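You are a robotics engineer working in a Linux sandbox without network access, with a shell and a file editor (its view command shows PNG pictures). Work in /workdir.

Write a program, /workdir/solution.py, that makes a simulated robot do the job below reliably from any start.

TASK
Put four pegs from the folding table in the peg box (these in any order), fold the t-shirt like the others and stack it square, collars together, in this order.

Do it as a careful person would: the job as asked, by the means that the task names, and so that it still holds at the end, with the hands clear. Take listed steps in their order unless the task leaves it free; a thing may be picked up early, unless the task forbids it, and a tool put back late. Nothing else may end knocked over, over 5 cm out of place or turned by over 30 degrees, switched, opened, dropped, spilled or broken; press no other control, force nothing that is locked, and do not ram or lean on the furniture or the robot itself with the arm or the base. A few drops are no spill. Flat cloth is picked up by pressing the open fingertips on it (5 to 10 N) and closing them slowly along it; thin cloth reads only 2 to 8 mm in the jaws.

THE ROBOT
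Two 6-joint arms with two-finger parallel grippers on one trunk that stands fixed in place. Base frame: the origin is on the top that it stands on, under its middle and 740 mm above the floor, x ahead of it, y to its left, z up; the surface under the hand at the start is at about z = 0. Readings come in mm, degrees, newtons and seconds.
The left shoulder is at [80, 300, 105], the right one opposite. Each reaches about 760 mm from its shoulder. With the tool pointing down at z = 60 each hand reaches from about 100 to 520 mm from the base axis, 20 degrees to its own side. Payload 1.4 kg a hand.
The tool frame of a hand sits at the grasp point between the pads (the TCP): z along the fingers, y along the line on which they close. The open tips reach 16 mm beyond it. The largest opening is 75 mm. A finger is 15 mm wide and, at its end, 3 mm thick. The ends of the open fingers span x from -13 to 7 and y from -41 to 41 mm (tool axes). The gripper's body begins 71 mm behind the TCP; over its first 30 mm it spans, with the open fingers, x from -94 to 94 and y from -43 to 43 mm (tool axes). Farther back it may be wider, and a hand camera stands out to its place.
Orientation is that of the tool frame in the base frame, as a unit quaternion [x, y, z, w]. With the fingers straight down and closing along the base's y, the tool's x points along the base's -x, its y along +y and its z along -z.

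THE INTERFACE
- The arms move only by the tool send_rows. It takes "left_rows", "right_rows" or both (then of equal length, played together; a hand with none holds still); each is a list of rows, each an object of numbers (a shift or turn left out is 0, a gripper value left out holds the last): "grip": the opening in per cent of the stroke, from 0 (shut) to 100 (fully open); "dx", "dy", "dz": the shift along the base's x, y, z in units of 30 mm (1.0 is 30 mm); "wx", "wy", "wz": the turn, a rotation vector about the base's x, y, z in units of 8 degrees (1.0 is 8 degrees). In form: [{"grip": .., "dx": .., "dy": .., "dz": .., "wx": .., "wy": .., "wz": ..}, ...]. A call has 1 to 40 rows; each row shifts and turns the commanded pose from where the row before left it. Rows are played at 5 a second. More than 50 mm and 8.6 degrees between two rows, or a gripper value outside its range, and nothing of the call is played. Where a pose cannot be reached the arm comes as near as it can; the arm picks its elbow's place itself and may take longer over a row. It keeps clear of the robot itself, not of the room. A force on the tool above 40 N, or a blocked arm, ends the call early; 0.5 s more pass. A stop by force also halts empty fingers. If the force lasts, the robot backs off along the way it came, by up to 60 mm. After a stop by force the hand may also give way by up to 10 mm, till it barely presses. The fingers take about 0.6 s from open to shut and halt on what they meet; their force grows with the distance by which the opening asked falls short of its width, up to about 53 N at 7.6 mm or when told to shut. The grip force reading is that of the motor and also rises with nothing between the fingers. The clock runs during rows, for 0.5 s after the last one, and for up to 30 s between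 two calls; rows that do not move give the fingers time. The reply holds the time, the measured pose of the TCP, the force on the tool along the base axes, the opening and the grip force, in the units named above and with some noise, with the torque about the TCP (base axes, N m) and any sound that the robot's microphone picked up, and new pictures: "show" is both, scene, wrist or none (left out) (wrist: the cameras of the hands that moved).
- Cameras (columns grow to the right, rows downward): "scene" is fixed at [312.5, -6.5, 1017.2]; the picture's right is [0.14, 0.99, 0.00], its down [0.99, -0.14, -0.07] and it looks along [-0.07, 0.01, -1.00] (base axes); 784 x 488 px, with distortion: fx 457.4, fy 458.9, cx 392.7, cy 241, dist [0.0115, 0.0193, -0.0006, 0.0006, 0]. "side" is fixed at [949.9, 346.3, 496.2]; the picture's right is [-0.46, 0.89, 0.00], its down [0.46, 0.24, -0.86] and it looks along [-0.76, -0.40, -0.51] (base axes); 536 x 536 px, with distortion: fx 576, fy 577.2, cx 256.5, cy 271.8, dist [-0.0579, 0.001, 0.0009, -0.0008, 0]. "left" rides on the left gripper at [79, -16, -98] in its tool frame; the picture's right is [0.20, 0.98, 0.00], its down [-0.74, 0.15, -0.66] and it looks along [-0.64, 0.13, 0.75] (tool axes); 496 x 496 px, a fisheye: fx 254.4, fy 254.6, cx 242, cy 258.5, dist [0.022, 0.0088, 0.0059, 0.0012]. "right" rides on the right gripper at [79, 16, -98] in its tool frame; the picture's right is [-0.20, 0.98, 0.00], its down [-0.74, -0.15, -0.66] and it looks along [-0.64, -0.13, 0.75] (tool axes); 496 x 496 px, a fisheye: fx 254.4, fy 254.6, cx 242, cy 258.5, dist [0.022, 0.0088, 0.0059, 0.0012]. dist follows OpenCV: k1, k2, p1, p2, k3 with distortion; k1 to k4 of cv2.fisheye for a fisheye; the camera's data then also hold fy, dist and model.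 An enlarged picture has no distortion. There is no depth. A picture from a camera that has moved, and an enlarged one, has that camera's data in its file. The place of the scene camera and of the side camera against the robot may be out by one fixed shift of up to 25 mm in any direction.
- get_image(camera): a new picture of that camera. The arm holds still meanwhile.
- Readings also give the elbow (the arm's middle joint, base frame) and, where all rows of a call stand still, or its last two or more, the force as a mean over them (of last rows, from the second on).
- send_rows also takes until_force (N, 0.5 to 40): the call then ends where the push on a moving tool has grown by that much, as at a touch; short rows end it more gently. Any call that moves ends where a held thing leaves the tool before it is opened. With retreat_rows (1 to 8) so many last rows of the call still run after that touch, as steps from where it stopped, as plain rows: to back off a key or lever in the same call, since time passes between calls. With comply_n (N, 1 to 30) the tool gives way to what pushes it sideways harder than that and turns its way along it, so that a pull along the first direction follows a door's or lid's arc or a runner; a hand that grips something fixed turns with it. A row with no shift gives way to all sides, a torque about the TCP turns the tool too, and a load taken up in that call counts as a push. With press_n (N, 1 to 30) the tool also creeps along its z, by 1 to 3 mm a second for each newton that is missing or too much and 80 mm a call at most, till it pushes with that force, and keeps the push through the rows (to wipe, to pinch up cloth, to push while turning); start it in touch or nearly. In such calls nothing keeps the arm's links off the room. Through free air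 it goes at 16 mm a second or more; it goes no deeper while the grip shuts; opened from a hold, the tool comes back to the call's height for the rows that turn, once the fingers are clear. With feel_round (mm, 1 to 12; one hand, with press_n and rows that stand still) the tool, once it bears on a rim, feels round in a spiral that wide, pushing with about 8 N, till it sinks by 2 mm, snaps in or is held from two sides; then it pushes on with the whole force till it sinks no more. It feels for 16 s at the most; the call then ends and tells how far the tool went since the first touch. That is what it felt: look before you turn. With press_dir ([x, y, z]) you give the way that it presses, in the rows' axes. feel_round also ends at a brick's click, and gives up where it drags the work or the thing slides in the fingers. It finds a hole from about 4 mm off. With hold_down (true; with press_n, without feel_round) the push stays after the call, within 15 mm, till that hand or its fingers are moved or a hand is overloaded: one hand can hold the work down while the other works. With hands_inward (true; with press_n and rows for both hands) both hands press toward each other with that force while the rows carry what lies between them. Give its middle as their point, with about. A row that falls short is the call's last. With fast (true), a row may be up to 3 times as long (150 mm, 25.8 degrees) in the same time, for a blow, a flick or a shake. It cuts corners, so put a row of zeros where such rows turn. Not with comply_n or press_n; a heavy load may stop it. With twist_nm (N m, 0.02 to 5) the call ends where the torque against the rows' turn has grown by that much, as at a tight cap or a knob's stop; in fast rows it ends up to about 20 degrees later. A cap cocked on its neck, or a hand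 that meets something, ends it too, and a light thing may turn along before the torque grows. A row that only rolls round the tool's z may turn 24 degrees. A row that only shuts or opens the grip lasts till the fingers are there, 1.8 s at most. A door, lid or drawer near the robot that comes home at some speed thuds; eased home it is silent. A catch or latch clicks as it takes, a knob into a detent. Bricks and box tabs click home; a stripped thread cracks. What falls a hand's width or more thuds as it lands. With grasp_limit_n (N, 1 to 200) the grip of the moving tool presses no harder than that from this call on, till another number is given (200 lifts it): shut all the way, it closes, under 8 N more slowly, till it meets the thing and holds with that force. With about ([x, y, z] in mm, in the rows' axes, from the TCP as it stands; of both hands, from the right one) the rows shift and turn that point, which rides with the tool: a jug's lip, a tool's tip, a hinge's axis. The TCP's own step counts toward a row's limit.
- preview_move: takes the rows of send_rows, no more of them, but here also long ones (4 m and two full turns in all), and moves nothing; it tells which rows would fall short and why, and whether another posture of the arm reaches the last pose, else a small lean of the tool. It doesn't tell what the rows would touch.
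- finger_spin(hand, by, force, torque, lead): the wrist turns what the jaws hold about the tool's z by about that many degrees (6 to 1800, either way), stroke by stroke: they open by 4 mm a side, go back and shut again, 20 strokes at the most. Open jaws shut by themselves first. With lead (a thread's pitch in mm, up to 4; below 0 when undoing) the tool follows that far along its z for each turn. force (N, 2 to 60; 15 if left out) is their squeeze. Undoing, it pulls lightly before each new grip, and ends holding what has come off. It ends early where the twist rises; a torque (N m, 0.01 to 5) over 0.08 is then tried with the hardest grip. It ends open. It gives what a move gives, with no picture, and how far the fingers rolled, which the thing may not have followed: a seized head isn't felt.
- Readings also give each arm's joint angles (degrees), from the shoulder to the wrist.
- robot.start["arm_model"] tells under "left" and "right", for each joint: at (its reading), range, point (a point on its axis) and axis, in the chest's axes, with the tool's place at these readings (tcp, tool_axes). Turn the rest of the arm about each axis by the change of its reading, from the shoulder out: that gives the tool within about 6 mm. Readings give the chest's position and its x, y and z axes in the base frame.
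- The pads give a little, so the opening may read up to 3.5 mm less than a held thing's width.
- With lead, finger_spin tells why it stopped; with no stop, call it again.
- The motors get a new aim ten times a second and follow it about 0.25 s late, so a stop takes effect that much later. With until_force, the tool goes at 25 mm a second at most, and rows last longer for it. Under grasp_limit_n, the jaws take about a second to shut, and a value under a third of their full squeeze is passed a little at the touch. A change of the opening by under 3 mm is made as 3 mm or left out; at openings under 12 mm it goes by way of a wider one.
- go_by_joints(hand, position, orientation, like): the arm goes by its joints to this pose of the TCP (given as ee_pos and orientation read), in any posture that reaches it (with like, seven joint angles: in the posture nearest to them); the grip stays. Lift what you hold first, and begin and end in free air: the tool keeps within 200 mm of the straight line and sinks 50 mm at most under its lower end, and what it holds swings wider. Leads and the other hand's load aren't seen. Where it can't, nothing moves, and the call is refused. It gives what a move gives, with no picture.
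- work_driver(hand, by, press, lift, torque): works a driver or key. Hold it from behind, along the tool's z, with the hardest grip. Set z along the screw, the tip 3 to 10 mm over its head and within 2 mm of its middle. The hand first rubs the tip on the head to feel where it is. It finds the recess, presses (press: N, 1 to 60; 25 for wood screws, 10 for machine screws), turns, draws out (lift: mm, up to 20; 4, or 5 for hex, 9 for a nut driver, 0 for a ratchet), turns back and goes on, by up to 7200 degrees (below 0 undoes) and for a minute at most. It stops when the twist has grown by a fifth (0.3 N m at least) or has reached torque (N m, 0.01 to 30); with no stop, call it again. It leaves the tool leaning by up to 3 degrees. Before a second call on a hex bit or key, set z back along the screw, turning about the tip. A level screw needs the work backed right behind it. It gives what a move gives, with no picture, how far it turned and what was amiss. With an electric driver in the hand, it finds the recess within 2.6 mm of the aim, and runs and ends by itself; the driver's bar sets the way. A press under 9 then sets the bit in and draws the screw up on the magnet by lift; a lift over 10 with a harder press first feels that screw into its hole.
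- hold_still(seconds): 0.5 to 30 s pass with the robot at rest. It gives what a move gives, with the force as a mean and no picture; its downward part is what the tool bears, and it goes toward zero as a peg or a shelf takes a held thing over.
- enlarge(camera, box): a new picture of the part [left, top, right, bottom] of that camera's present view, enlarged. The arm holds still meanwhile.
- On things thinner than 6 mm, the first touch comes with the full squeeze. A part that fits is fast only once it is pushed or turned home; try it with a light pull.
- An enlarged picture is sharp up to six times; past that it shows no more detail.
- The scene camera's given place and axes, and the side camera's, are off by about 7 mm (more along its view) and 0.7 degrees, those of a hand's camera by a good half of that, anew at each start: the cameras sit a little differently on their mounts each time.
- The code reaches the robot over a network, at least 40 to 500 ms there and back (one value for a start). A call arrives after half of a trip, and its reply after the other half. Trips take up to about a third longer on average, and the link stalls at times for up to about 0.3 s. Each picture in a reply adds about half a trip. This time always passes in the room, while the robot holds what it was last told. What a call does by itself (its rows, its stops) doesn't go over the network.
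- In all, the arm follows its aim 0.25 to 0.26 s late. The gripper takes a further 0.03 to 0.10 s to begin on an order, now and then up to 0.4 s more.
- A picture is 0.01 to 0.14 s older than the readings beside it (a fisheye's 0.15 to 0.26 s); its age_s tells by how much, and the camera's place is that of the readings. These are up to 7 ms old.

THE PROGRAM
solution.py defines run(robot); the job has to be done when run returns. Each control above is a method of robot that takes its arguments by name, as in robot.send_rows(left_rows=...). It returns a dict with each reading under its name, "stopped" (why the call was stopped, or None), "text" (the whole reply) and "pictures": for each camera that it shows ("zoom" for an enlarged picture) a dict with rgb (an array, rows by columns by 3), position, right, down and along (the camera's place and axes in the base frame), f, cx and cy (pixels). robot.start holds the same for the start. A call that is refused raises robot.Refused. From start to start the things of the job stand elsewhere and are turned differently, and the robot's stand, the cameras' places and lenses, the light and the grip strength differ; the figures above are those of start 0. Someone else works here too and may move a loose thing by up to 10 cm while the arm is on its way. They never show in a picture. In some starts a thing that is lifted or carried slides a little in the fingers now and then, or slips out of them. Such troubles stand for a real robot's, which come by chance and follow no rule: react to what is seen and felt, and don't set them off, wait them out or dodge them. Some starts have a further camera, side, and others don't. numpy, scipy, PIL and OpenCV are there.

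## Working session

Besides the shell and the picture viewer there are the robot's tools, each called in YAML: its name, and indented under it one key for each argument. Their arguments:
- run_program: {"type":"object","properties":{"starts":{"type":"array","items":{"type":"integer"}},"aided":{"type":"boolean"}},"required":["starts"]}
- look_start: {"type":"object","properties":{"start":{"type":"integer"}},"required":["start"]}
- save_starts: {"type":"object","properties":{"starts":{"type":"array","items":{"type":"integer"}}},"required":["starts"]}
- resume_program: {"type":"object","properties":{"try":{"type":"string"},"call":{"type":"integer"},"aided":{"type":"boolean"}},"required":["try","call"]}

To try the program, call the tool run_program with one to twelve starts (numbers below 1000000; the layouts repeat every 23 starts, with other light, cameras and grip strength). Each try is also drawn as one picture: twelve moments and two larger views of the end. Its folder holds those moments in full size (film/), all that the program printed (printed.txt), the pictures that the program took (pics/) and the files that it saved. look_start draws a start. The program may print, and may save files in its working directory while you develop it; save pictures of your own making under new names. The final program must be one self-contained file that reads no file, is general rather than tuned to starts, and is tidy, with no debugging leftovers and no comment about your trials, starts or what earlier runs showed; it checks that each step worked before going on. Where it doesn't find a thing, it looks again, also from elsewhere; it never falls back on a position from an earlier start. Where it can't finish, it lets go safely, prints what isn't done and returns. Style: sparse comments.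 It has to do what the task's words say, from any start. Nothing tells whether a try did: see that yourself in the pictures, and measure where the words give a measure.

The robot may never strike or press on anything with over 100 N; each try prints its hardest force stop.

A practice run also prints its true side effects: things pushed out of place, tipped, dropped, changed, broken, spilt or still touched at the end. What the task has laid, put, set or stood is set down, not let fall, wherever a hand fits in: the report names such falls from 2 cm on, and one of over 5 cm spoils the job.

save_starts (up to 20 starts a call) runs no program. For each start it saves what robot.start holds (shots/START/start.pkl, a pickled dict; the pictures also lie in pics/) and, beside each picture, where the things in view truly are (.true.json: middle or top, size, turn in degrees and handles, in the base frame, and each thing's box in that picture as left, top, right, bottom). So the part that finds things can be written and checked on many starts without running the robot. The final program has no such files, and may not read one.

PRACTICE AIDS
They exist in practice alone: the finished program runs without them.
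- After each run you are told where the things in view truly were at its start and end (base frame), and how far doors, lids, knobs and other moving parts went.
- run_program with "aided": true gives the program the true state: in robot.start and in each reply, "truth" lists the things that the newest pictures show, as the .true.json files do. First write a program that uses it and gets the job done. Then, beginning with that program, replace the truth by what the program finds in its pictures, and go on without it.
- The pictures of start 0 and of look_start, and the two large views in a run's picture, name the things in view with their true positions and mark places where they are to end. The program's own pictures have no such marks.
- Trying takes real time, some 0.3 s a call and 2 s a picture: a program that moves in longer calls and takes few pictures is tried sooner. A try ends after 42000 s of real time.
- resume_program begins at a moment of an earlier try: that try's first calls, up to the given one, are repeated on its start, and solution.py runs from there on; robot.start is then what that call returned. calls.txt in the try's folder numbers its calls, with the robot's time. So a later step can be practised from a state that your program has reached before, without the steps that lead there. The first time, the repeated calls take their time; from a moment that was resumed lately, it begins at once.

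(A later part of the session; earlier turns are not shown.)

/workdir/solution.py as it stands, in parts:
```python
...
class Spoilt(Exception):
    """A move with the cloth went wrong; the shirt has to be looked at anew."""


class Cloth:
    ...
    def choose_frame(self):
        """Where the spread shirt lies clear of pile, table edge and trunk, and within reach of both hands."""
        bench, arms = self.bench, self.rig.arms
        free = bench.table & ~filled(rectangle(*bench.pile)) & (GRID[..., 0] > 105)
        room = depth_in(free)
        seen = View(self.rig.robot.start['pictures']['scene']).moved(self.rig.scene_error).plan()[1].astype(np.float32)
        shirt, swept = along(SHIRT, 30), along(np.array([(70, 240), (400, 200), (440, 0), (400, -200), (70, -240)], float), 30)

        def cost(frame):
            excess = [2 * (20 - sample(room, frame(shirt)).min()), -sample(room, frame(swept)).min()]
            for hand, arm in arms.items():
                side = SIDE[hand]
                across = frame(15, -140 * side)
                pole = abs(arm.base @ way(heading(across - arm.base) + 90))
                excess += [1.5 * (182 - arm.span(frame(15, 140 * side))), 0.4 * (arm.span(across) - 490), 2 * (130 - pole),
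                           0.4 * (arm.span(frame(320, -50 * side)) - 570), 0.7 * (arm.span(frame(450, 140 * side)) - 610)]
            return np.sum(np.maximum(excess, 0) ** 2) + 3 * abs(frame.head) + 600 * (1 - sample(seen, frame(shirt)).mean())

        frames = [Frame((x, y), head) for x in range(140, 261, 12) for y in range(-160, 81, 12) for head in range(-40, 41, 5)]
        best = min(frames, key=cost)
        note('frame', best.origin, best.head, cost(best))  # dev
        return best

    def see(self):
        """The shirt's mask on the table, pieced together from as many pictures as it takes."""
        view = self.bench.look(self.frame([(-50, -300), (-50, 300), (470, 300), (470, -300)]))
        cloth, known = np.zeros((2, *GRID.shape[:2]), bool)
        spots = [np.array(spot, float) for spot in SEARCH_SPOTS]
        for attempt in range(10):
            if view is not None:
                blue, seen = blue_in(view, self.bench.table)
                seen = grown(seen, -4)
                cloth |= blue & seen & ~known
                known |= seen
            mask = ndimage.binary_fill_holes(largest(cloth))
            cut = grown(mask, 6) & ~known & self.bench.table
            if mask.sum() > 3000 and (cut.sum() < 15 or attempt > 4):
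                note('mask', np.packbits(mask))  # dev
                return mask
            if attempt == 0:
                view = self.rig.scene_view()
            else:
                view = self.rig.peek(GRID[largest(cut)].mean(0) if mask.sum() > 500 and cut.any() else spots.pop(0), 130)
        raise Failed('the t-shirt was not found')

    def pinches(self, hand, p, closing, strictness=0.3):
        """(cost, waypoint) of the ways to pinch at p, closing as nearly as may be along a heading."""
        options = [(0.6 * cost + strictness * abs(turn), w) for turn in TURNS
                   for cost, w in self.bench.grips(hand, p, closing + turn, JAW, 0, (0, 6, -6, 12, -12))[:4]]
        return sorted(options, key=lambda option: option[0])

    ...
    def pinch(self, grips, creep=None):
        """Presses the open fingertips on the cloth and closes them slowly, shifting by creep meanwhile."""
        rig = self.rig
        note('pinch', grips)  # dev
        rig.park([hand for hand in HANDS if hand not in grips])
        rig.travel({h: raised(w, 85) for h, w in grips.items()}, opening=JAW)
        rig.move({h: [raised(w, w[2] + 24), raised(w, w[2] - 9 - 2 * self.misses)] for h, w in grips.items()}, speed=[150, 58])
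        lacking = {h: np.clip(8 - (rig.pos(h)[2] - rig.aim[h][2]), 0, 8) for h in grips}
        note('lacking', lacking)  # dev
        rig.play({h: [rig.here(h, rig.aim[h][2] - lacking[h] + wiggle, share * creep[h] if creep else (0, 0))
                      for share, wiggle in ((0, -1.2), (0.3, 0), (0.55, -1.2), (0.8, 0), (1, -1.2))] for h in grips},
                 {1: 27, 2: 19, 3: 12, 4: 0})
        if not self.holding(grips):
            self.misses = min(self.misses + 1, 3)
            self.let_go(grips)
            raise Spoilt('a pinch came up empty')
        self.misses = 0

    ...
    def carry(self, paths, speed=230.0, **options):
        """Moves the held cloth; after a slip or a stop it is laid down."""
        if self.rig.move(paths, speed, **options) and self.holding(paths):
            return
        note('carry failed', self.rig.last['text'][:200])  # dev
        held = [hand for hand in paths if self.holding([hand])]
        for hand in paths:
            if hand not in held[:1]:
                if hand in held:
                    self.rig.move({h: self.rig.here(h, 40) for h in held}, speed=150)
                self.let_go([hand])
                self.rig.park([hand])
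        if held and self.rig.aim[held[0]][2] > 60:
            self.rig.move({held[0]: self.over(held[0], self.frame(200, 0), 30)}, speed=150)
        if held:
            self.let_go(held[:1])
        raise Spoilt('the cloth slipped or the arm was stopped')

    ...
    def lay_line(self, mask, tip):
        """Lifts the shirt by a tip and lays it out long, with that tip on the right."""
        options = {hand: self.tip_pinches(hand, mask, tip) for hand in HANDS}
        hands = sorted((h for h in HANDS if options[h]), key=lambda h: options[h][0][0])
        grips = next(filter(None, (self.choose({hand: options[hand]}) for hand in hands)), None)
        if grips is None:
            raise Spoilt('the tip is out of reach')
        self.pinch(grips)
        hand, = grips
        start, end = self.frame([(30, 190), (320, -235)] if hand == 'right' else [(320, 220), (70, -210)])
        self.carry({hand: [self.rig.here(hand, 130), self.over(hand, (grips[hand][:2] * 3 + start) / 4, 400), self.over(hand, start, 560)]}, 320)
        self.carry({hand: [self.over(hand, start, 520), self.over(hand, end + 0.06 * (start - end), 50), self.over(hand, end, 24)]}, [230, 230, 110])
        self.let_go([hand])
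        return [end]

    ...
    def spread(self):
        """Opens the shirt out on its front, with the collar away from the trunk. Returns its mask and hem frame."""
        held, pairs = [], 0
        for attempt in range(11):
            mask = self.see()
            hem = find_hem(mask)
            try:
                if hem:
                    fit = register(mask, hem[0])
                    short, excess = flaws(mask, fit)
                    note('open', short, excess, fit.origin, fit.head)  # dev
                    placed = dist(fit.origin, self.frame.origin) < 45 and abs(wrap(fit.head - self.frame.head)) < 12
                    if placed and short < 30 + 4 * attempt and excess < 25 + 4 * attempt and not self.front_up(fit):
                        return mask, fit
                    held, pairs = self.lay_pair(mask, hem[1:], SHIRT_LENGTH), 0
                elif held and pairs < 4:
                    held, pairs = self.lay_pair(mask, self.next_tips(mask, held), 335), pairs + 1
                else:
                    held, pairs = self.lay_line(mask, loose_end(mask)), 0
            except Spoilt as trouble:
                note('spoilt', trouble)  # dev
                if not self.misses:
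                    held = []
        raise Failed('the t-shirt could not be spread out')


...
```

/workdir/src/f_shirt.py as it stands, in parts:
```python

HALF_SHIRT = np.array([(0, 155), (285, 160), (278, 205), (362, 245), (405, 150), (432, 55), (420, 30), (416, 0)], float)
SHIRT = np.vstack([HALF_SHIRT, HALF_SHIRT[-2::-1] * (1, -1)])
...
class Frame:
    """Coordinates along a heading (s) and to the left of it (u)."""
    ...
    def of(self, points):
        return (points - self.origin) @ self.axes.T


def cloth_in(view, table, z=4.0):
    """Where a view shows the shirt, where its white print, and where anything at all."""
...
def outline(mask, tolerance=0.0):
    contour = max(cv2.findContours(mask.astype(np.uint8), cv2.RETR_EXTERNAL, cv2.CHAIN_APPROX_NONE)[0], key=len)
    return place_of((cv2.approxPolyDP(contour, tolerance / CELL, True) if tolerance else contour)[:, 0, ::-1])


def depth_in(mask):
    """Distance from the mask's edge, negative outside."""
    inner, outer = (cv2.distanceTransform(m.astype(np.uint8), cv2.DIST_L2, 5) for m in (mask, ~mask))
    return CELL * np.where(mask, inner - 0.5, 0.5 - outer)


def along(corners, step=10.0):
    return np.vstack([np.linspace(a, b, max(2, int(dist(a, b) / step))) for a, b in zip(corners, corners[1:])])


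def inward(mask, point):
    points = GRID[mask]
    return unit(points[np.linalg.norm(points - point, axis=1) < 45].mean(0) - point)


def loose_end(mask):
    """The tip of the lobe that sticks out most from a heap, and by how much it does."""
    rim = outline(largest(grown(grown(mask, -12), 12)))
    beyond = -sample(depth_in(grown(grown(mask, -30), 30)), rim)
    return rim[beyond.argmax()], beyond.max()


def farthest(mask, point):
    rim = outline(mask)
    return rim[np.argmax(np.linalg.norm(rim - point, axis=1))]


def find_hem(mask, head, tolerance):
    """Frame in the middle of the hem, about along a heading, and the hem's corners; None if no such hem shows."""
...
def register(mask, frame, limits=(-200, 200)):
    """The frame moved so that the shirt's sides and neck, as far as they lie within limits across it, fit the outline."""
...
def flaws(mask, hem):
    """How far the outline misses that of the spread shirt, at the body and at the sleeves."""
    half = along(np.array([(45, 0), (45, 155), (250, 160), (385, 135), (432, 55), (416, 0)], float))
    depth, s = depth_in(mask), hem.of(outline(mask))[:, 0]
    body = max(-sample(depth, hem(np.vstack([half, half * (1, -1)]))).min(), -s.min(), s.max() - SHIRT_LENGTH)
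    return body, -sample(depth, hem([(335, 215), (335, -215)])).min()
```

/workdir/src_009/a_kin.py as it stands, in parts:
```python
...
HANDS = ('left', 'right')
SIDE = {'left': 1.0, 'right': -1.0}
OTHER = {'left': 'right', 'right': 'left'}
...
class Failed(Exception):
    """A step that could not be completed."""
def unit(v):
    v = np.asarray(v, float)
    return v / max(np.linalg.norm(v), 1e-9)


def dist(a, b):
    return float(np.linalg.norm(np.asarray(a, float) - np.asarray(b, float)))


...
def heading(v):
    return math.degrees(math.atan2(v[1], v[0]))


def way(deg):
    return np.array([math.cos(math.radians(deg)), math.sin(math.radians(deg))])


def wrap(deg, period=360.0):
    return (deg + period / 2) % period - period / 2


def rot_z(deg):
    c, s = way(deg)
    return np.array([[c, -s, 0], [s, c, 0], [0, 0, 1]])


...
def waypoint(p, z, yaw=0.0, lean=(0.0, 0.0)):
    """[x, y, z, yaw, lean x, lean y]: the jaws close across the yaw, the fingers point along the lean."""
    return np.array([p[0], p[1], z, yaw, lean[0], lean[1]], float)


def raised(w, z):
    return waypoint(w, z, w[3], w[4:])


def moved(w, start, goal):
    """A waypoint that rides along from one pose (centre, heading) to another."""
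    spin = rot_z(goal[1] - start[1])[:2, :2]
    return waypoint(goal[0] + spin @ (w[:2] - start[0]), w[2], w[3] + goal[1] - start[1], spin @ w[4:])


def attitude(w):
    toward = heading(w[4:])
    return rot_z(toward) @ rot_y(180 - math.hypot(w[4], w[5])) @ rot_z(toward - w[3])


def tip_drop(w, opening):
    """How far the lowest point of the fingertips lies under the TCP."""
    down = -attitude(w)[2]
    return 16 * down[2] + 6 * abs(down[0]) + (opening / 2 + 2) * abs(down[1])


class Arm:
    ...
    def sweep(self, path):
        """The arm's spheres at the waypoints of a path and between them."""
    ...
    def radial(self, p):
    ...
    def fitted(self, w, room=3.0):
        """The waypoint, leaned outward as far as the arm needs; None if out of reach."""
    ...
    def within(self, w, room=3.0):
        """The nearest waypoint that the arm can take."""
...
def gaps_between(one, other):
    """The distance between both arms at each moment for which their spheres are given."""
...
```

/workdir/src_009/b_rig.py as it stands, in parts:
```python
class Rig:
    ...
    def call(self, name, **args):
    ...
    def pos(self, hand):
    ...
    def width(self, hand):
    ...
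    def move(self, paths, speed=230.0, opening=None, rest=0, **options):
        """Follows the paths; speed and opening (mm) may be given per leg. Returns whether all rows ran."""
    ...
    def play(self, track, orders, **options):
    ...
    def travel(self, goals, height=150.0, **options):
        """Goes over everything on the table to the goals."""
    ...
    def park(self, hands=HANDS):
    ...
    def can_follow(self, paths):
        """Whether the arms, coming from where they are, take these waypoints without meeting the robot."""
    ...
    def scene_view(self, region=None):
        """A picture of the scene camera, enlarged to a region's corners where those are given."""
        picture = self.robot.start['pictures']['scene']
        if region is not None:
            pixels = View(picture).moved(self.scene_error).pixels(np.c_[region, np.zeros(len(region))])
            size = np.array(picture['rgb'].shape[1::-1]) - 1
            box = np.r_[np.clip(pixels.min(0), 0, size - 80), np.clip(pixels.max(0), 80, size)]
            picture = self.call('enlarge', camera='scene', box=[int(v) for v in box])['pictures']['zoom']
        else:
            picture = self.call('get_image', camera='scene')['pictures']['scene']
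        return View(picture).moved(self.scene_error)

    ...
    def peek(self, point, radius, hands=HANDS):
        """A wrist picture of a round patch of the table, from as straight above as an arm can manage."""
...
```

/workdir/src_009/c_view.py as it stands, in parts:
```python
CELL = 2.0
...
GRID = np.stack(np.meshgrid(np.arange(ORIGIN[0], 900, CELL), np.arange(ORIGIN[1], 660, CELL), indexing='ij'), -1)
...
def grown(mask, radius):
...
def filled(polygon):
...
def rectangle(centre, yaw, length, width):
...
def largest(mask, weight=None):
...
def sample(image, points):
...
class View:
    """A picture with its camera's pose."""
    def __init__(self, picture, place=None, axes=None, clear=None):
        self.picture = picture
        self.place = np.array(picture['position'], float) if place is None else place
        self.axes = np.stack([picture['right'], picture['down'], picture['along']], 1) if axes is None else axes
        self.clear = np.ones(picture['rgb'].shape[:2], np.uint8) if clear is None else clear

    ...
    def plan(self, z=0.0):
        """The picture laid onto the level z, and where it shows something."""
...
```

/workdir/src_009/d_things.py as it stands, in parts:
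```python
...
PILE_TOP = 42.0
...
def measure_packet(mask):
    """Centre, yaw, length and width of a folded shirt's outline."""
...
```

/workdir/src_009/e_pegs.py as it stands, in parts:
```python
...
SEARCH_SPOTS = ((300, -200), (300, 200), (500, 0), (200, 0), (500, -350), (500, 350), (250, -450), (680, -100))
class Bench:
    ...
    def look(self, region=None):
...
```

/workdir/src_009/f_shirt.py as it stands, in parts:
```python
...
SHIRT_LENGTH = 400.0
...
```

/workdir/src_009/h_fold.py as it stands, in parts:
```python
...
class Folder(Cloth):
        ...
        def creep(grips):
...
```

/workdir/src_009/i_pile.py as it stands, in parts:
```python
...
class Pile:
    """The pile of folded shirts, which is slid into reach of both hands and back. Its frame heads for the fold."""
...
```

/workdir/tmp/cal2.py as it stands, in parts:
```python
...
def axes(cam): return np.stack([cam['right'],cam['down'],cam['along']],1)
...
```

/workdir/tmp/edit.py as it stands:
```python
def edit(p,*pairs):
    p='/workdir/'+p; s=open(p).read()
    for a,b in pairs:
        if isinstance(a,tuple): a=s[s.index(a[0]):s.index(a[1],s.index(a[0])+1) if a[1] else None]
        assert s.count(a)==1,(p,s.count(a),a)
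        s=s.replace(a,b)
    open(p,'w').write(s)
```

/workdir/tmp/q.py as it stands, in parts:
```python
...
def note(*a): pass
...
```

View /workdir/tmp/a.png

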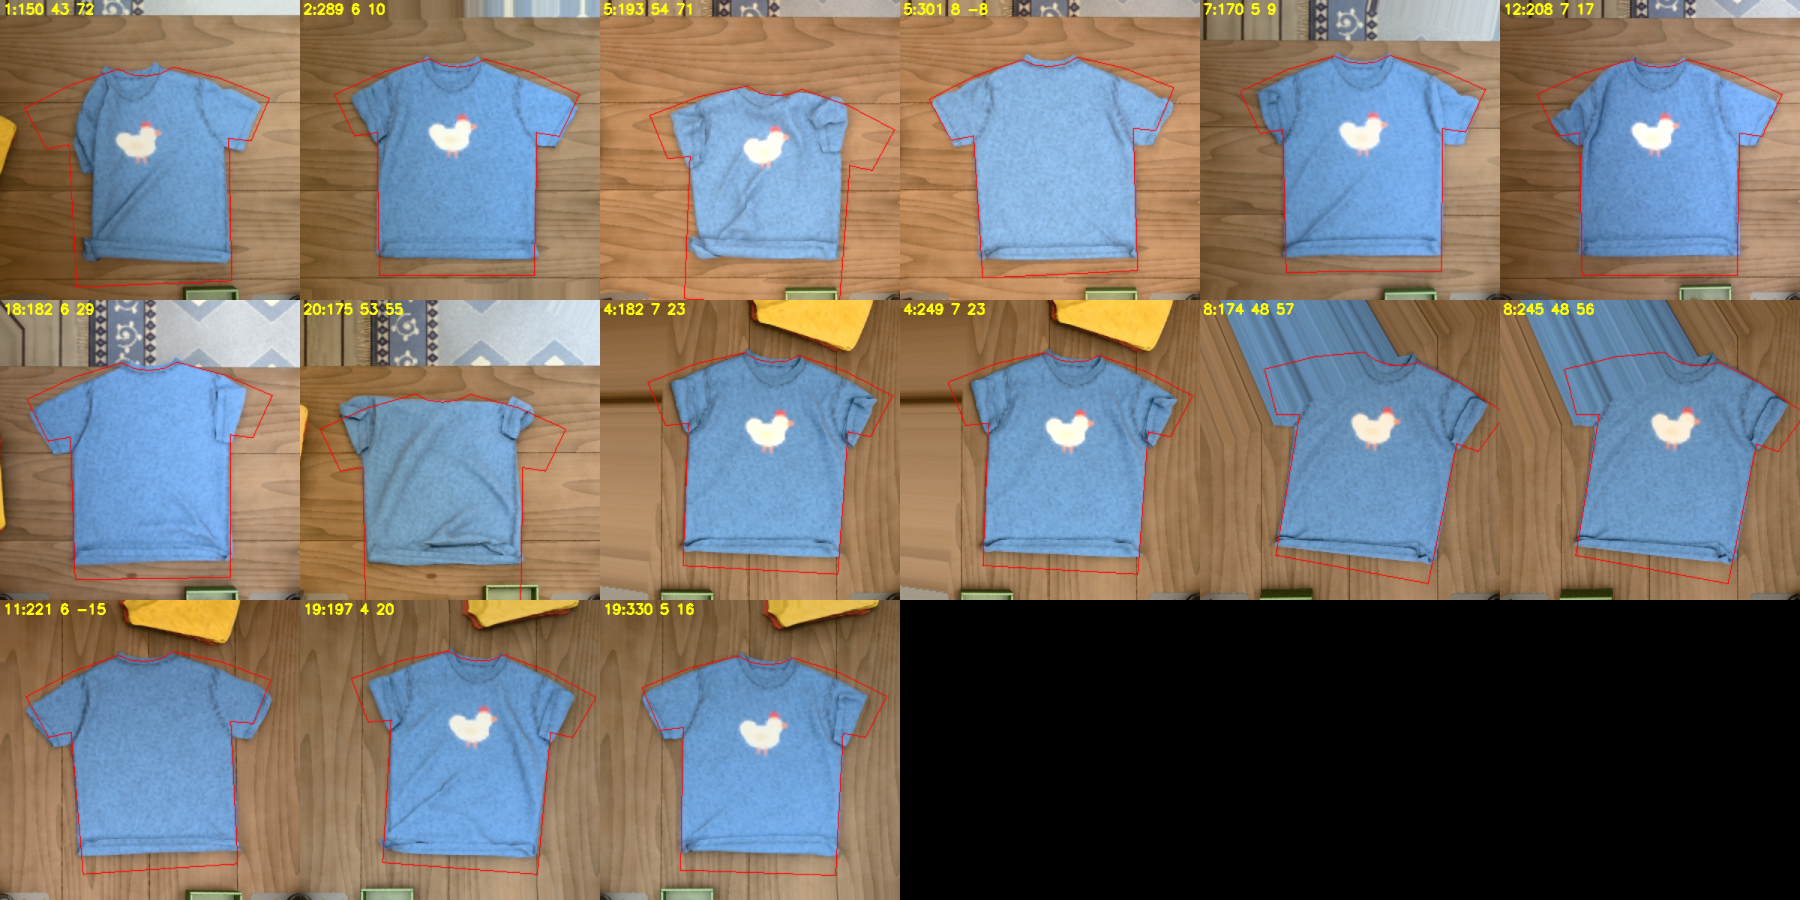

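```bash
cd /workdir; python3 - <<'E'
import sys; sys.path.insert(0,'tmp')
from edit import edit
edit('src/f_shirt.py',
("(285, 160), (278, 205), (362, 245), (405, 150), (432, 55)","(272, 160), (260, 203), (345, 243), (392, 160), (432, 55)"),
("hem([(335, 215), (335, -215)])","hem([(315, 190), (315, -190)])"))
E
cat > src/g_cloth.py <<'E'


JAW = 35.0
TURNS = (0, 20, -20, 40, -40, 65, -65, 90)


class Spoilt(Exception):
    """A move with the cloth went wrong; the shirt has to be looked at anew."""


class Cloth:
    """Seeing, pinching and laying the shirt. The stage tells how it was laid last, and held by which points."""

    def __init__(self, bench):
        self.bench, self.rig = bench, bench.rig
        self.frame = self.choose_frame()
        self.stage, self.held = 'heap', {}
        self.print_shows = False
        self.misses = 0

    def choose_frame(self):
        """Where the spread shirt lies clear of pile, table edge and trunk, and within reach of both hands."""
        bench, arms = self.bench, self.rig.arms
        room = depth_in(bench.table & ~filled(rectangle(*bench.pile)) & (GRID[..., 0] > 85))
        seen = View(self.rig.robot.start['pictures']['scene']).moved(self.rig.scene_error).plan()[1].astype(np.float32)
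        shirt, swept = along(SHIRT, 30), along(np.array([(90, 240), (400, 200), (460, 0), (400, -200), (90, -240)], float), 30)

        def cost(frame):
            excess = [2 * (20 - sample(room, frame(shirt)).min()), -sample(room, frame(swept)).min()]
            for hand, arm in arms.items():
                side = SIDE[hand]
                across = frame(40, -140 * side)
                pole = abs(arm.base @ way(heading(across - arm.base) + 90))
                excess += [1.5 * (178 - arm.span(frame(25, 140 * side))), 0.4 * (arm.span(across) - 480), 2 * (120 - pole),
                           0.4 * (arm.span(frame(330, -50 * side)) - 540), 0.7 * (arm.span(frame(470, 140 * side)) - 590)]
            return np.sum(np.maximum(excess, 0) ** 2) + 3 * abs(frame.head) + 600 * (1 - sample(seen, frame(shirt)).mean())

        frames = [Frame((x, y), head) for x in range(108, 205, 8) for y in range(-120, 81, 10) for head in range(-40, 41, 5)]
        best = min(frames, key=cost)
        note('frame', best.origin, best.head, cost(best))  # dev
        return best

    def see(self):
        """The shirt's mask on the table, pieced together from as many pictures as it takes."""
        view = self.bench.look(self.frame([(-30, -300), (-30, 300), (500, 300), (500, -300)]))
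        cloth, white, known = np.zeros((3, *GRID.shape[:2]), bool)
        spots = [np.array(spot, float) for spot in SEARCH_SPOTS]
        for attempt in range(10):
            if view is not None:
                shown, pale, seen = cloth_in(view, self.bench.table)
                seen = grown(seen, -4)
                cloth |= shown & seen & ~known
                white |= pale & seen & ~known
                known |= seen
            mask = ndimage.binary_fill_holes(largest(cloth))
            cut = grown(mask, 6) & ~known & self.bench.table
            if mask.sum() > 3000 and (cut.sum() < 15 or attempt > 4):
                self.print_shows = (white & mask).sum() > 100
                note('mask', np.packbits(mask))  # dev
                return mask
            if attempt == 0:
                view = self.rig.scene_view()
            else:
                view = self.rig.peek(GRID[largest(cut)].mean(0) if mask.sum() > 500 and cut.any() else spots.pop(0), 130)
        raise Failed('the t-shirt was not found')

    def footprint(self, mask):
        """A heap's mask less the table that it merely hides from the scene camera."""
        centre = GRID[mask].mean(0)
        behind = heading(centre - self.rig.robot.start['pictures']['scene']['position'][:2])
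        for turn in (0, 100, -100, 180):
            if loose_end(mask)[1] >= 24:
                break
            view = self.rig.peek(centre + 110 * way(behind + turn), 110)
            if view is not None:
                shown, _, seen = cloth_in(view, self.bench.table)
                carved = largest(mask & (grown(shown, 2) | ~grown(seen, -4)))
                mask = ndimage.binary_fill_holes(carved) if carved.sum() > 0.6 * mask.sum() else mask
        return mask

    def pinches(self, hand, p, closing, strictness=0.3):
        """(cost, waypoint) of the ways to pinch at p, closing as nearly as may be along a heading."""
        return [(0.6 * cost + strictness * abs(turn), w - np.r_[8 * attitude(w)[:2, 2], 0, 0, 0, 0]) for turn in TURNS
                for cost, w in self.bench.grips(hand, p, closing + turn, JAW, 0, (0, 6, -6, 12, -12))]

    def tip_pinches(self, hand, mask, tip):
        into = inward(mask, tip)
        return self.pinches(hand, tip + (18 + 4 * self.misses) * into, heading(into))

    def shortlist(self, hand, options, onward):
        """(cost, path, spheres) of a hand's cheapest pinches that differ and that keep the arm off the trunk."""
        arm, kept, attitudes = self.rig.arms[hand], [], []
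        for cost, w in sorted(options, key=lambda option: option[0]):
            R = attitude(w)
            if len(kept) < 30 and all(np.sum(R * other) < 1 + 2 * math.cos(math.radians(9)) for other in attitudes):
                attitudes.append(R)
                path = [raised(w, 70), w] + onward(hand, w)
                spheres = arm.sweep(path)
                kept += [(cost, path, spheres)] if arm.room(spheres) > -3 else []
        return [(cost + 3 * max(0, 8 - arm.room(spheres)), path, spheres) for cost, path, spheres in kept]

    def choose(self, options, onward=lambda hand, w: []):
        """The paths, from above the pinch on, of the best pinches that the hands can make together; else None."""
        def cost(both):
            gap = gaps_between(both[0][2], both[1][2]).min() if len(both) > 1 else 99
            return sum(option[0] for option in both) + 3 * max(0, 14 - gap) + 6 * max(0, 4 - gap)

        lists = [self.shortlist(hand, found, onward) for hand, found in options.items()]
        ranked, refused = [(cost(both), both) for both in itertools.product(*lists)], []
        for _ in range(min(14, len(ranked))):
            _, both = min(ranked, key=lambda r: r[0] + 12 * sum(option is other for option in r[1] for other in refused))
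            ranked = [r for r in ranked if r[1] is not both]
            paths = {hand: option[1] for hand, option in zip(options, both)}
            note('try', cost(both), [option[0] for option in both])  # dev
            if self.rig.can_follow(paths):
                return paths
            refused += both
        return None

    def pinch(self, paths, creep=None, jaw=JAW):
        """Presses the open fingertips on the cloth and closes them slowly, shifting by creep meanwhile."""
        rig = self.rig
        grips = {hand: path[1] for hand, path in paths.items()}
        note('pinch', grips)  # dev
        rig.park([hand for hand in HANDS if hand not in grips])
        if not rig.travel({hand: path[0] for hand, path in paths.items()}, opening=jaw):
            raise Spoilt('the arms did not get to the cloth')
        rig.move({h: [raised(w, w[2] + 24), raised(w, w[2] - 9 - 2 * self.misses)] for h, w in grips.items()}, speed=[150, 58])
        lacking = {h: np.clip(8 - (rig.pos(h)[2] - rig.aim[h][2]), 0, 8) for h in grips}
        note('lacking', lacking, {h: rig.pos(h) - w[:3] for h, w in grips.items()})  # dev
        rig.play({h: [rig.here(h, rig.aim[h][2] - lacking[h] + wiggle, share * creep[h] if creep else (0, 0))
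                      for share, wiggle in ((0, -1.2), (0.3, 0), (0.55, -1.2), (0.8, 0), (1, -1.2))] for h in grips},
                 {1: 0.77 * jaw, 2: 0.55 * jaw, 3: 12, 4: 0})
        if not self.holding(grips):
            self.misses = min(self.misses + 1, 3)
            self.let_go(grips)
            raise Spoilt('a pinch came up empty')
        self.misses = 0
        self.stage = 'heap'

    def holding(self, hands):
        return all(self.rig.width(hand) > 0.4 for hand in hands)

    def let_go(self, hands, shifts=None, speed=20):
        rig, shifts = self.rig, shifts or dict.fromkeys(hands, (0, 0))
        rig.move({h: [rig.here(h, rig.aim[h][2] + rise, shifts[h]) for rise in (0, 20, 55)] for h in hands},
                 speed=[speed, 60, 200], opening=[26, None, None])

    def carry(self, paths, speed=230.0, **options):
        """Moves the held cloth; after a slip or a stop one hand lays it out."""
        if self.rig.move(paths, speed, **options) and self.holding(paths):
            return
        note('carry failed', self.rig.last['text'][:200])  # dev
        held = [hand for hand in paths if self.holding([hand])]
        for hand in paths:
            if hand not in held[:1]:
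                self.let_go([hand])
                self.rig.park([hand])
        if held:
            self.draw_out(held[0], held[0], 'rough')
        raise Spoilt('the cloth slipped or the arm was stopped')

    def over(self, hand, p, z, yaw=None):
        az = self.rig.arms[hand].radial(p)
        return waypoint(p, z, az if yaw is None else az + np.clip(yaw - az, -95, 95))

    def draw_out(self, hand, side, stage):
        """Lifts the shirt clear and lays it out long, with the held point toward a side."""
        rig = self.rig
        start, end = self.frame(np.array([(55, -190), (345, 235)] if hand == side else [(345, -220), (95, 210)]) * (1, SIDE[side]))
        here = rig.aim[hand]
        rig.move({hand: [raised(here, max(here[2], 130)), self.over(hand, (here[:2] * 3 + start) / 4, max(here[2], 400)),
                         self.over(hand, start, 560)]}, 320)
        if self.holding([hand]):
            rig.move({hand: [self.over(hand, start, 520), self.over(hand, end + 0.06 * (start - end), 50), self.over(hand, end, 24)]},
                     [230, 230, 110])
        if self.holding([hand]):
            self.stage, self.held = stage, {side: end}
        self.let_go([hand])

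    def lay_line(self, mask, tip, side, stage='line'):
        options = {hand: self.tip_pinches(hand, mask, tip) for hand in HANDS}
        for hand in sorted(HANDS, key=lambda h: min((cost for cost, _ in options[h]), default=999)):
            paths = self.choose({hand: options[hand]})
            if paths:
                self.pinch(paths)
                return self.draw_out(hand, side, stage)
        self.stage = 'heap'
        raise Spoilt('the tip is out of reach')

    def lay_pair(self, mask, tips, stage):
        """Hangs the shirt taut from two tips and lays it toward the trunk."""
        rig, frame = self.rig, self.frame
        drop, widest, step = (410, 300, 12) if stage == 'hem' else (345, 480, 24)
        paths = self.choose({hand: self.tip_pinches(hand, mask, tips[hand]) for hand in HANDS})
        if paths is None:
            side = min(HANDS, key=lambda hand: np.abs(frame.of(tips[hand]) - (200, 0)).max())
            return self.lay_line(mask, tips[side], side)
        grips = {hand: path[1] for hand, path in paths.items()}
        span = grips['left'][:2] - grips['right'][:2]
        gap, turn = float(np.linalg.norm(span)) - 10, wrap(frame.head + 90 - heading(span))

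        def both(s, z):
            return {h: self.over(h, frame(s, SIDE[h] * gap / 2), z, grips[h][3] + turn) for h in HANDS}

        def fits(s, z):
            return all(rig.arms[h].fitted(w) is not None and rig.arms[h].room(rig.arms[h].sweep(w)) > 4 for h, w in both(s, z).items())

        self.pinch(paths)
        self.carry({h: [rig.here(h, 120), both(290, drop + 60)[h]] for h in HANDS}, 300)
        slack = gap - dist(rig.pos('left'), rig.pos('right'))
        while gap + step < widest:
            gap += step
            self.carry(both(290, drop + 60))
            lag = gap - dist(rig.pos('left'), rig.pos('right')) - slack
            note('stretch', gap, lag, slack)  # dev
            if lag > 7:
                gap -= lag
                break
        near = next((s for s in range(25, 200, 5) if fits(s, 22)), 200)
        far = next((s for s in range(near + drop + 90, 200, -5) if fits(s, drop + 25)), 200)
        note('lay', gap, near, far)  # dev
        stations = (far, drop + 25), (near + 45, 50), (near, 22)
        self.carry({h: [both(*station)[h] for station in stations] for h in HANDS}, [260, 230, 110])
        self.let_go(HANDS)
        self.stage, self.held = stage, {h: w[:2] for h, w in both(near, 0).items()}

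    def held_tip(self, mask, side, away):
        """The tip of the outline by which the shirt was held on a side."""
        rim = outline(mask)
        offsets = np.linalg.norm(rim - self.held[side], axis=1)
        close = rim[offsets < offsets.min() + 35]
        return close[np.argmax(np.linalg.norm(close - away, axis=1))]

    def open_further(self, mask):
        """One step from a heap by way of a line, the diagonal and the sleeves to a shirt laid by its hem."""
        if self.stage == 'heap':
            mask = self.footprint(mask)
            tip, lobe = loose_end(mask)
            note('lobe', tip, lobe)  # dev
            return self.lay_line(mask, tip, 'right', 'line' if lobe >= 17 else 'rough')
        if self.stage in ('rough', 'line'):
            side, = self.held
            tip = farthest(mask, self.held[side])
            if self.stage == 'rough':
                return self.lay_line(mask, tip, OTHER[side])
            return self.lay_pair(mask, {side: self.held_tip(mask, side, tip), OTHER[side]: tip}, 'diagonal')
        hem = find_hem(mask, self.frame.head + 180, 9 if self.stage == 'sleeves' else 5)
        if hem:
            return self.lay_pair(mask, dict(zip(HANDS, hem[:0:-1])), 'hem')
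        rim = outline(mask)
        tip = rim[np.argmax(self.frame.of(rim)[:, 0])]
        side = max(HANDS, key=lambda hand: dist(self.held[hand], tip))
        if self.stage == 'sleeves':
            return self.lay_line(mask, tip, OTHER[side])
        if self.print_shows:
            return self.lay_line(mask, tip, side)
        return self.lay_pair(mask, {side: self.held_tip(mask, side, tip), OTHER[side]: tip}, 'sleeves')

    def spread(self):
        """Opens the shirt out on its front, with the collar away from the trunk. Returns its mask and hem frame."""
        repeats = 0
        for _ in range(18):
            mask = self.see()
            note('stage', self.stage, self.print_shows)  # dev
            try:
                if self.stage != 'hem':
                    self.open_further(mask)
                    continue
                hem = find_hem(mask, self.frame.head, 7.5)
                if hem and not self.print_shows:
                    fit = register(mask, hem[0])
                    body, sleeves = flaws(mask, fit)
                    note('open', body, sleeves, fit.origin, fit.head)  # dev
                    if body < 18 + 4 * repeats and sleeves < 12 + 20 * repeats and dist(fit.origin, self.frame.origin) < 60:
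                        return mask, fit
                    repeats += 1
                    if repeats % 2:
                        self.lay_pair(mask, dict(zip(HANDS, hem[1:])), 'hem')
                        continue
                corner = self.held_tip(mask, 'left' if self.print_shows else 'right', self.frame(200, 0))
                self.lay_line(mask, corner, 'right')
            except Spoilt as trouble:
                note('spoilt', trouble)  # dev
        raise Failed('the t-shirt could not be spread out')
E
```

```text
(no output)
```

```bash
cd /workdir; cat > src/h_fold.py <<'E'


def closing_way(w, toward):
    """The level direction in which the jaws close, on the side of a given direction."""
    line = unit(attitude(w)[:2, 1])
    return line * math.copysign(1, line @ toward)


class Folder(Cloth):
    """Folds the spread shirt like those on the pile."""
    style = dict(corner=90, end=(0, 35, 16, 64), sweep=9)  # dev

    def turn_over(self, options, line, insides, thickness, jaw=JAW, sweep=9):
        """Carries a flap across a fold line, given as a frame that heads the way the flap goes."""
        def creep(hand, w):
            return (jaw / 2 - 2) * closing_way(w, insides[hand])

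        def arc(hand, w):
            s, u = line.of(w[:2] + creep(hand, w))
            path = [waypoint(line(s * math.cos(a) - thickness * a / math.pi, u),
                             w[2] + (14 - 0.62 * s) * math.sin(a) + (thickness + 4) * a / math.pi, w[3], w[4:])
                    for a in np.radians((30, 65, 100, 135, 160, 180))]
            end = self.rig.arms[hand].within(path[-1])
            return path[:-1] + [raised(end, thickness + 4 + tip_drop(end, 26))]

        paths = self.choose(options, arc)
        if paths is None:
            self.misses += 1
            raise Spoilt('the flap is out of reach')
        self.pinch(paths, {h: creep(h, path[1]) for h, path in paths.items()}, jaw)
        self.carry({h: path[2:] for h, path in paths.items()}, [130, 190, 190, 190, 150, 90], rest=1)
        note('turned', {h: self.rig.pos(h) - p[-1][:3] for h, p in paths.items()})  # dev
        self.let_go(paths, dict.fromkeys(paths, sweep * line.axes[0]), 20 + sweep)

    def fold_side(self, mask, hem, hand, half_width):
        side, rim = SIDE[hand], outline(mask)
        s, u = hem.of(rim).T * [[1], [side]]
        sleeve = rim[np.argmax(np.where(s > 240, u - 0.15 * np.abs(s - 345), -999))]
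        into = inward(mask, sleeve)
        corner = np.array([s[(u > 90) & (u < 125)].min(), side * np.percentile(u[(s < 110) & (u > 130)], 70)])
        across, inset = hem.head - 90 * side, 17 + 4 * self.misses
        turn = self.style['corner']
        shift = np.array([19, -(inset - 9 * (turn == 0)) * side])
        options = {hand: self.pinches(hand, sleeve + (inset + 2) * into, across, 0.6),
                   OTHER[hand]: self.pinches(OTHER[hand], hem(corner + shift), hem.head - turn * side, 0.6)}
        insides = {hand: into, OTHER[hand]: way(hem.head - 45 * side)}
        self.turn_over(options, Frame(hem(0, side * half_width), across), insides, 6)

    def end_pinches(self, mask, strip):
        """Pinches for both corners of the far end of a strip."""
        turn, jaw, inset, offset = self.style['end']
        s, u = strip.of(outline(mask)).T
        middle, options = np.mean(np.percentile(u[s > s.max() - 130], (3, 97))), {}
        for hand in HANDS:
            across = middle + offset * SIDE[hand]
            p = strip(s[np.abs(u - across - 8 * SIDE[hand]) < 6].max() - inset - 4 * self.misses, across)
            options[hand] = self.pinches(hand, p, strip.head + turn * SIDE[hand], 1.2)
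        return options

    def fold_end(self, mask, strip, line):
        across = Frame(strip(line, 0), strip.head + 180)
        insides = {h: way(strip.head - 135 * SIDE[h]) for h in HANDS}
        self.turn_over(self.end_pinches(mask, strip), across, insides, 12, self.style['end'][1], self.style['sweep'])

    def insist(self, step):
        """Repeats a step for as long as its pinch comes up empty and the shirt stays as it was."""
        while True:
            try:
                return step(self.see())
            except Spoilt:
                if not 0 < self.misses < 3:
                    raise

    def fold_sides(self):
        """Returns the frame of the strip, in the middle of its hem."""
        half = self.bench.pile[3] / 2 + 2
        mask, hem = self.spread()
        self.fold_side(mask, hem, 'left', half - 7)

        def second(mask):
            fit = register(mask, hem, (-200, 60))
            s, u = fit.of(outline(mask)).T
            edge = np.median(u[(s > 70) & (s < 370) & (u > 0)])
            note('left folded', fit.origin, fit.head, edge, u.max())  # dev
            self.fold_side(mask, fit, 'right', half - 7 - np.clip(edge - half, -12, 12) / 2)
            return fit

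        hem = self.insist(second)
        mask = self.see()
        centre, yaw, long, wide = measure_packet(mask)
        note('strip', centre, yaw, long, wide)  # dev
        yaw = hem.head + wrap(yaw - hem.head, 180)
        return mask, Frame(centre + (long / 2 - SHIRT_LENGTH) * way(yaw), yaw), wide
E
cat > src/j_stack.py <<'E'


class Stacker(Folder):
    """Brings the folded shirt onto the pile."""

    def __init__(self, bench):
        super().__init__(bench)
        self.pile = Pile(bench)

    def packet(self, mask, head):
        """Frame in the middle of the folded shirt, heading for the fold, with its length and width."""
        yaw = head + wrap(measure_packet(mask)[1] - head, 90)
        low, high = np.percentile(Frame((0, 0), yaw).of(GRID[mask]), (0.3, 99.7), axis=0)
        return Frame(Frame((0, 0), yaw)((low + high) / 2), yaw), *(high - low + CELL)

    def landing(self, reach=630, near=None):
        """The nearest pose of the pile, clear of the shirt, over which both hands can work."""
        pile, start = self.pile, self.pile.frame
        room = depth_in(self.bench.table & ~pile.cloth)
        ring = along(rectangle(np.zeros(2), 0, pile.length, pile.width)[[0, 1, 2, 3, 0]], 30)

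        def cost(frame):
            far, close = ([arm.span(frame(end * pile.length / 2, 66 * SIDE[h])) for h, arm in self.rig.arms.items()] for end in (1, -1))
            excess = 4 * (32 - sample(room, frame(ring)).min()), 2 * (max(far + close) - reach), 2 * (240 - min(close)), 6 * (abs(frame.head + 12) - 30)
            offset = np.abs(start.of(frame.origin))
            return np.sum(np.maximum(excess, 0)) + 0.15 * offset.sum() + 20 * (offset > 5).sum() + 0.5 * abs(frame.head - start.head) \
                + (0 if near is None else dist(frame.origin, near))

        if abs(wrap(start.head, 180)) < 45:
            frames = [Frame(start(s, u), start.head) for s in range(-160, 161, 20) for u in range(-450, 451, 15)]
        else:
            frames = [Frame((x, y), head) for x in range(360, 620, 15) for y in range(-240, 240, 15) for head in range(-70, 20, 10)]
        best = min(frames, key=cost)
        note('landing', best, cost(best))  # dev
        return best

    def station(self, hand, w, source, goal, s, z):
        """The waypoint that has a hand's fingertips, which pinched at w by a source frame, at s and z by a goal frame."""
        arm = self.rig.arms[hand]
        fit = arm.within(waypoint(goal(s, source.of(w[:2])[1]), z + 8, w[3] + goal.head - source.head,
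                                  rot_z(goal.head - source.head)[:2, :2] @ w[4:]))
        down = attitude(fit)[:, 2]
        return arm.within(raised(fit - np.r_[10 * down[:2], 0, 0, 0, 0], z + tip_drop(fit, 4)))

    def fold_onto(self, mask, strip):
        """Hangs the strip by its collar end, lays its lower half on the pile and folds the upper half back over it."""
        goal, top, half = self.pile.frame, PILE_TOP, self.pile.length / 2 + 3
        jaw, sweep = self.style['end'][1], self.style['sweep']

        def creep(hand, w):
            return (jaw / 2 - 2) * closing_way(w, way(strip.head - 135 * SIDE[hand]))

        def course(hand, w):
            held = w + np.r_[creep(hand, w), 0, 0, 0, 0]
            s = strip.of(held[:2])[0]
            end = SHIRT_LENGTH - s - 14 - half
            free = half - end + 14
            stations = [(strip, s - 40, 70), (strip, s - 190, 290), (strip, s - 270, 440), (goal, -half - 15, top + free + 2 * half + 15),
                        (goal, 0, top + free + half), (goal, half + 8, top + free - 8),
                        (goal, 0, top + 12 + free - half), (goal, end + 25, top + 42), (goal, end, top + 16)]
            return [self.station(hand, held, strip, *station) for station in stations]

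        paths = self.choose(self.end_pinches(mask, strip), course)
        if paths is None:
            raise Spoilt('the pile is out of reach')
        self.pinch(paths, {h: creep(h, path[1]) for h, path in paths.items()}, jaw)
        self.carry({h: p[2:6] for h, p in paths.items()}, [150, 230, 230, 200], rest=2)
        self.snap()  # dev
        self.carry({h: p[6:8] for h, p in paths.items()}, 190)
        self.snap()  # dev
        self.carry({h: p[8:] for h, p in paths.items()}, [190, 170, 90], rest=1)
        note('laid', {h: self.rig.pos(h) - p[-1][:3] for h, p in paths.items()})  # dev
        self.snap()  # dev
        self.let_go(paths, dict.fromkeys(paths, -sweep * goal.axes[0]), 20 + sweep)

    def snap(self):  # dev
        self.rig.call('get_image', camera='side' if 'side' in self.rig.robot.start['pictures'] else 'scene')  # dev

    def transfer(self, mask, packet, long, hang):
        goal, top, half = self.pile.frame, PILE_TOP, self.pile.length / 2

        def course(hand, w):
            s = packet.of(w[:2])[0] - 14
            end = s + (long / 2 - half) * -0.0
            if hang:
                stations = [(packet, s + 5, 40), (packet, s + 20, 155), (packet, s + 20, long + 40), (goal, -half - 20, long + top),
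                            (goal, -half - 15, long + top - 40), (goal, -10, top + 90), (goal, end - 25, top + 30), (goal, end, top + 10)]
            else:
                stations = [(packet, s + 10, 35), (goal, -half - 25, top + 25), (goal, -40, top + 20), (goal, end, top + 10)]
            return [self.station(hand, w, packet, *station) for station in stations]

        self.style = dict(self.style, end=(0, 35, 16, 64))
        paths = self.choose(self.end_pinches(mask, packet), course)
        if paths is None:
            raise Spoilt('the pile is out of reach')
        self.pinch(paths, {h: 14 * closing_way(p[1], -packet.axes[0]) for h, p in paths.items()})
        if hang:
            self.carry({h: p[2:6] for h, p in paths.items()}, [130, 200, 220, 200])
            self.snap()  # dev
            self.carry({h: p[6:] for h, p in paths.items()}, [120, 170, 150, 90], rest=1)
        else:
            self.carry({h: p[2:] for h, p in paths.items()}, [100, 130, 130, 120], rest=1)
        note('laid', {h: self.rig.pos(h) - p[-1][:3] for h, p in paths.items()})  # dev
        self.let_go(paths, dict.fromkeys(paths, 9 * goal.axes[0]))
E
grep -n "pile at\|^push\|^landing\|^slid\|^back" runs/009_start1/log.txt runs/009_start7/log.txt | cut -c1-220; grep -n -B1 -A12 "^slide" runs/009_start1/log.txt | grep -v "preview\|# shirt" | tail -32 | cut -c1-200
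```

```text
runs/009_start1/log.txt:163:slide [[408.1, -227.3], 155.22] [[31.0, -124.0], 180.0]
runs/009_start1/log.txt:177:slide [[30.8, -115.3], 182.59] [[31.0, -124.0], 180.0]
runs/009_start1/log.txt:370:pile at [371.5, 355.8] 186.49 249.21 200.75 [[367.3, 373.4], -19.63]
runs/009_start1/log.txt:371:landing [[486.2, 8.1], 6.49]
runs/009_start1/log.txt:376:slid False [[371.5, 355.8], 6.49]
runs/009_start1/log.txt:395:pile at [365.5, 357.1] 62.57 296.76 250.7 [[371.5, 355.8], 6.49]
runs/009_start1/log.txt:399:pile at [373.5, 354.2] 60.91 276.54 248.38 [[371.5, 355.8], 6.49]
runs/009_start1/log.txt:403:pile at [379.6, 358.6] 51.92 277.29 239.45 [[371.5, 355.8], 6.49]
runs/009_start1/log.txt:405:push left 90 17.93 -2.15 1 [383.0, 254.7, 23.6, -83.5, -1.7, 14.9] [377.5, 272.2, 23.6, -85.7, -1.1, 15.0]
runs/009_start1/log.txt:412:pile at [363.0, 368.6] 64.27 297.22 254.47 [[369.8, 373.7], 4.34]
runs/009_start1/log.txt:416:pile at [372.4, 371.4] 64.82 283.34 252.55 [[369.8, 373.7], 4.34]
runs/009_start1/log.txt:420:pile at [379.1, 370.3] 49.31 274.51 239.18 [[369.8, 373.7], 4.34]
runs/009_start1/log.txt:422:push left 180 2.48 -0.3 1 [488.0, 382.7, 24.0, 4.3, -5.0, -0.4] [485.6, 381.9, 24.0, 4.0, -5.0, -0.4]
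runs/009_start1/log.txt:429:pile at [347.2, 367.9] 71.6 301.12 254.93 [[367.3, 373.5], 4.05]
runs/009_start1/log.txt:433:pile at [353.1, 367.2] 79.1 286.99 250.33 [[367.3, 373.5], 4.05]
runs/009_start1/log.txt:437:pile at [359.2, 371.0] 65.5 281.21 249.88 [[367.3, 373.5], 4.05]
runs/009_start1/log.txt:439:push left 270 0.1 -0.01 1 [360.2, 475.0, 23.6, 94.0, 1.1, -15.0] [360.2, 475.0, 23.6, 94.0, 1.1, -15.0]
runs/009_start1/log.txt:446:pile at [347.1, 367.3] 71.44 299.72 254.87 [[367.3, 373.4], 4.03]
runs/009_start1/log.txt:450:pile at [353.9, 365.9] 77.75 283.08 251.95 [[367.3, 373.4], 4.03]
runs/009_start1/log.txt:454:pile at [354.5, 367.9] 74.83 286.18 254.34 [[367.3, 373.4], 4.03]
runs/009_start1/log.txt:459:back False [[367.3, 373.4], 4.03]
runs/009_start1/log.txt:464:slide [[30.8, -115.3], 182.59] [[408.1, -227.3], 155.22]
runs/009_start1/log.txt:477:slide [[27.4, -117.9], 182.53] [[408.1, -227.3], 155.22]
runs/009_start1/log.txt:489:slide [[27.2, -117.3], 182.61] [[408.1, -227.3], 155.22]
runs/009_start1/log.txt:501:slide [[26.9, -117.9], 182.54] [[408.1, -227.3], 155.22]
runs/009_start1/log.txt:513:slide [[26.3, -117.6], 182.37] [[408.1, -227.3], 155.22]
runs/009_start1/log.txt:525:slide [[22.0, -117.2], 182.92] [[408.1, -227.3], 155.22]
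runs/009_start7/log.txt:177:slide [[322.7, -227.1], 169.28] [[31.0, -124.0], 180.0]
runs/009_start7/log.txt:191:slide [[30.5, -119.9], 181.95] [[31.0, -124.0], 180.0]
runs/009_start7/log.txt:509:pile at [422.5, 444.5] 190.34 230.01 189.77 [[423.0, 442.4], 9.73]
runs/009_start7/log.txt:529:pile at [329.1, 374.2] 58.96 354.62 232.27 [[422.5, 444.5], 10.34]
runs/009_start7/log.txt:537:slide [[30.5, -119.9], 181.95] [[322.7, -227.1], 169.28]
runs/009_start7/log.txt:550:slide [[311.9, -227.5], 170.05] [[322.7, -227.1], 169.28]
496-  #307 t=464.9 +4s send_rows 1 r[99, -112, 61] w0.0 F[0, -1, 19]
497-  #308 t=465.9 +2s send_rows 1 r[94, -113, 42] w22.1 F[0, 4, 2]
498-  #309 t=467.2 +2s send_rows 3 r[91, -113, 92] w22.1 F[0, 0, 0]
499-  #310 t=None +1s get_image right 
501:slide [[26.9, -117.9], 182.54] [[408.1, -227.3], 155.22]
503-  #312 t=469.8 +3s send_rows 7 r[89, -114, 95] w25.9 F[0, -2, 0]
504-  #313 t=None +1s get_image right 
506-box [[29.7, -115.5], 181.93] [[26.9, -117.9], 182.54]
507-  #314 t=471.8 +4s send_rows 5 r[90, -114, 60] w25.9 F[-1, 3, 23]
508-  #315 t=473.6 +5s send_rows 1 r[98, -113, 60] w0.0 F[0, 1, 22]
509-  #316 t=474.6 +2s send_rows 1 r[94, -116, 43] w22.1 F[1, 0, 2]
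510-  #317 t=475.9 +2s send_rows 3 r[92, -114, 91] w22.1 F[0, 0, -1]
511-  #318 t=None +1s get_image right 
513:slide [[26.3, -117.6], 182.37] [[408.1, -227.3], 155.22]
515-  #320 t=478.5 +3s send_rows 7 r[90, -113, 96] w25.9 F[1, 0, 0]
516-  #321 t=None +1s get_image right 
518-box [[29.2, -115.6], 181.6] [[26.3, -117.6], 182.37]
519-  #322 t=480.5 +4s send_rows 5 r[90, -114, 60] w25.9 F[-1, 0, 20]
520-  #323 t=482.3 +5s send_rows 1 r[98, -113, 61] w0.0 F[1, 0, 20]
521-  #324 t=483.4 +2s send_rows 1 r[93, -116, 43] w22.1 F[1, 0, 3]
522-  #325 t=484.6 +2s send_rows 3 r[94, -114, 91] w22.1 F[2, -1, -2]
523-  #326 t=None +1s get_image right 
525:slide [[22.0, -117.2], 182.92] [[408.1, -227.3], 155.22]
527-  #328 t=487.2 +3s send_rows 7 r[85, -112, 93] w25.9 F[0, 0, 0]
528-  #329 t=None +1s get_image right 
530-box [[26.7, -114.8], 181.02] [[22.0, -117.2], 182.92]
531-  #330 t=489.2 +3s send_rows 5 r[85, -113, 61] w25.9 F[-2, 2, 21]
532-  #331 t=491.1 +4s send_rows 1 r[95, -111, 60] w0.0 F[0, -3, 20]
533-  #332 t=492.1 +2s send_rows 1 r[89, -115, 43] w22.1 F[0, 0, 2]
534-  #333 t=493.3 +2s send_rows 3 r[89, -112, 90] w22.1 F[0, -1, -2]
535-  #334 t=None +1s get_image right 
537-Traceback (most recent call last):
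```

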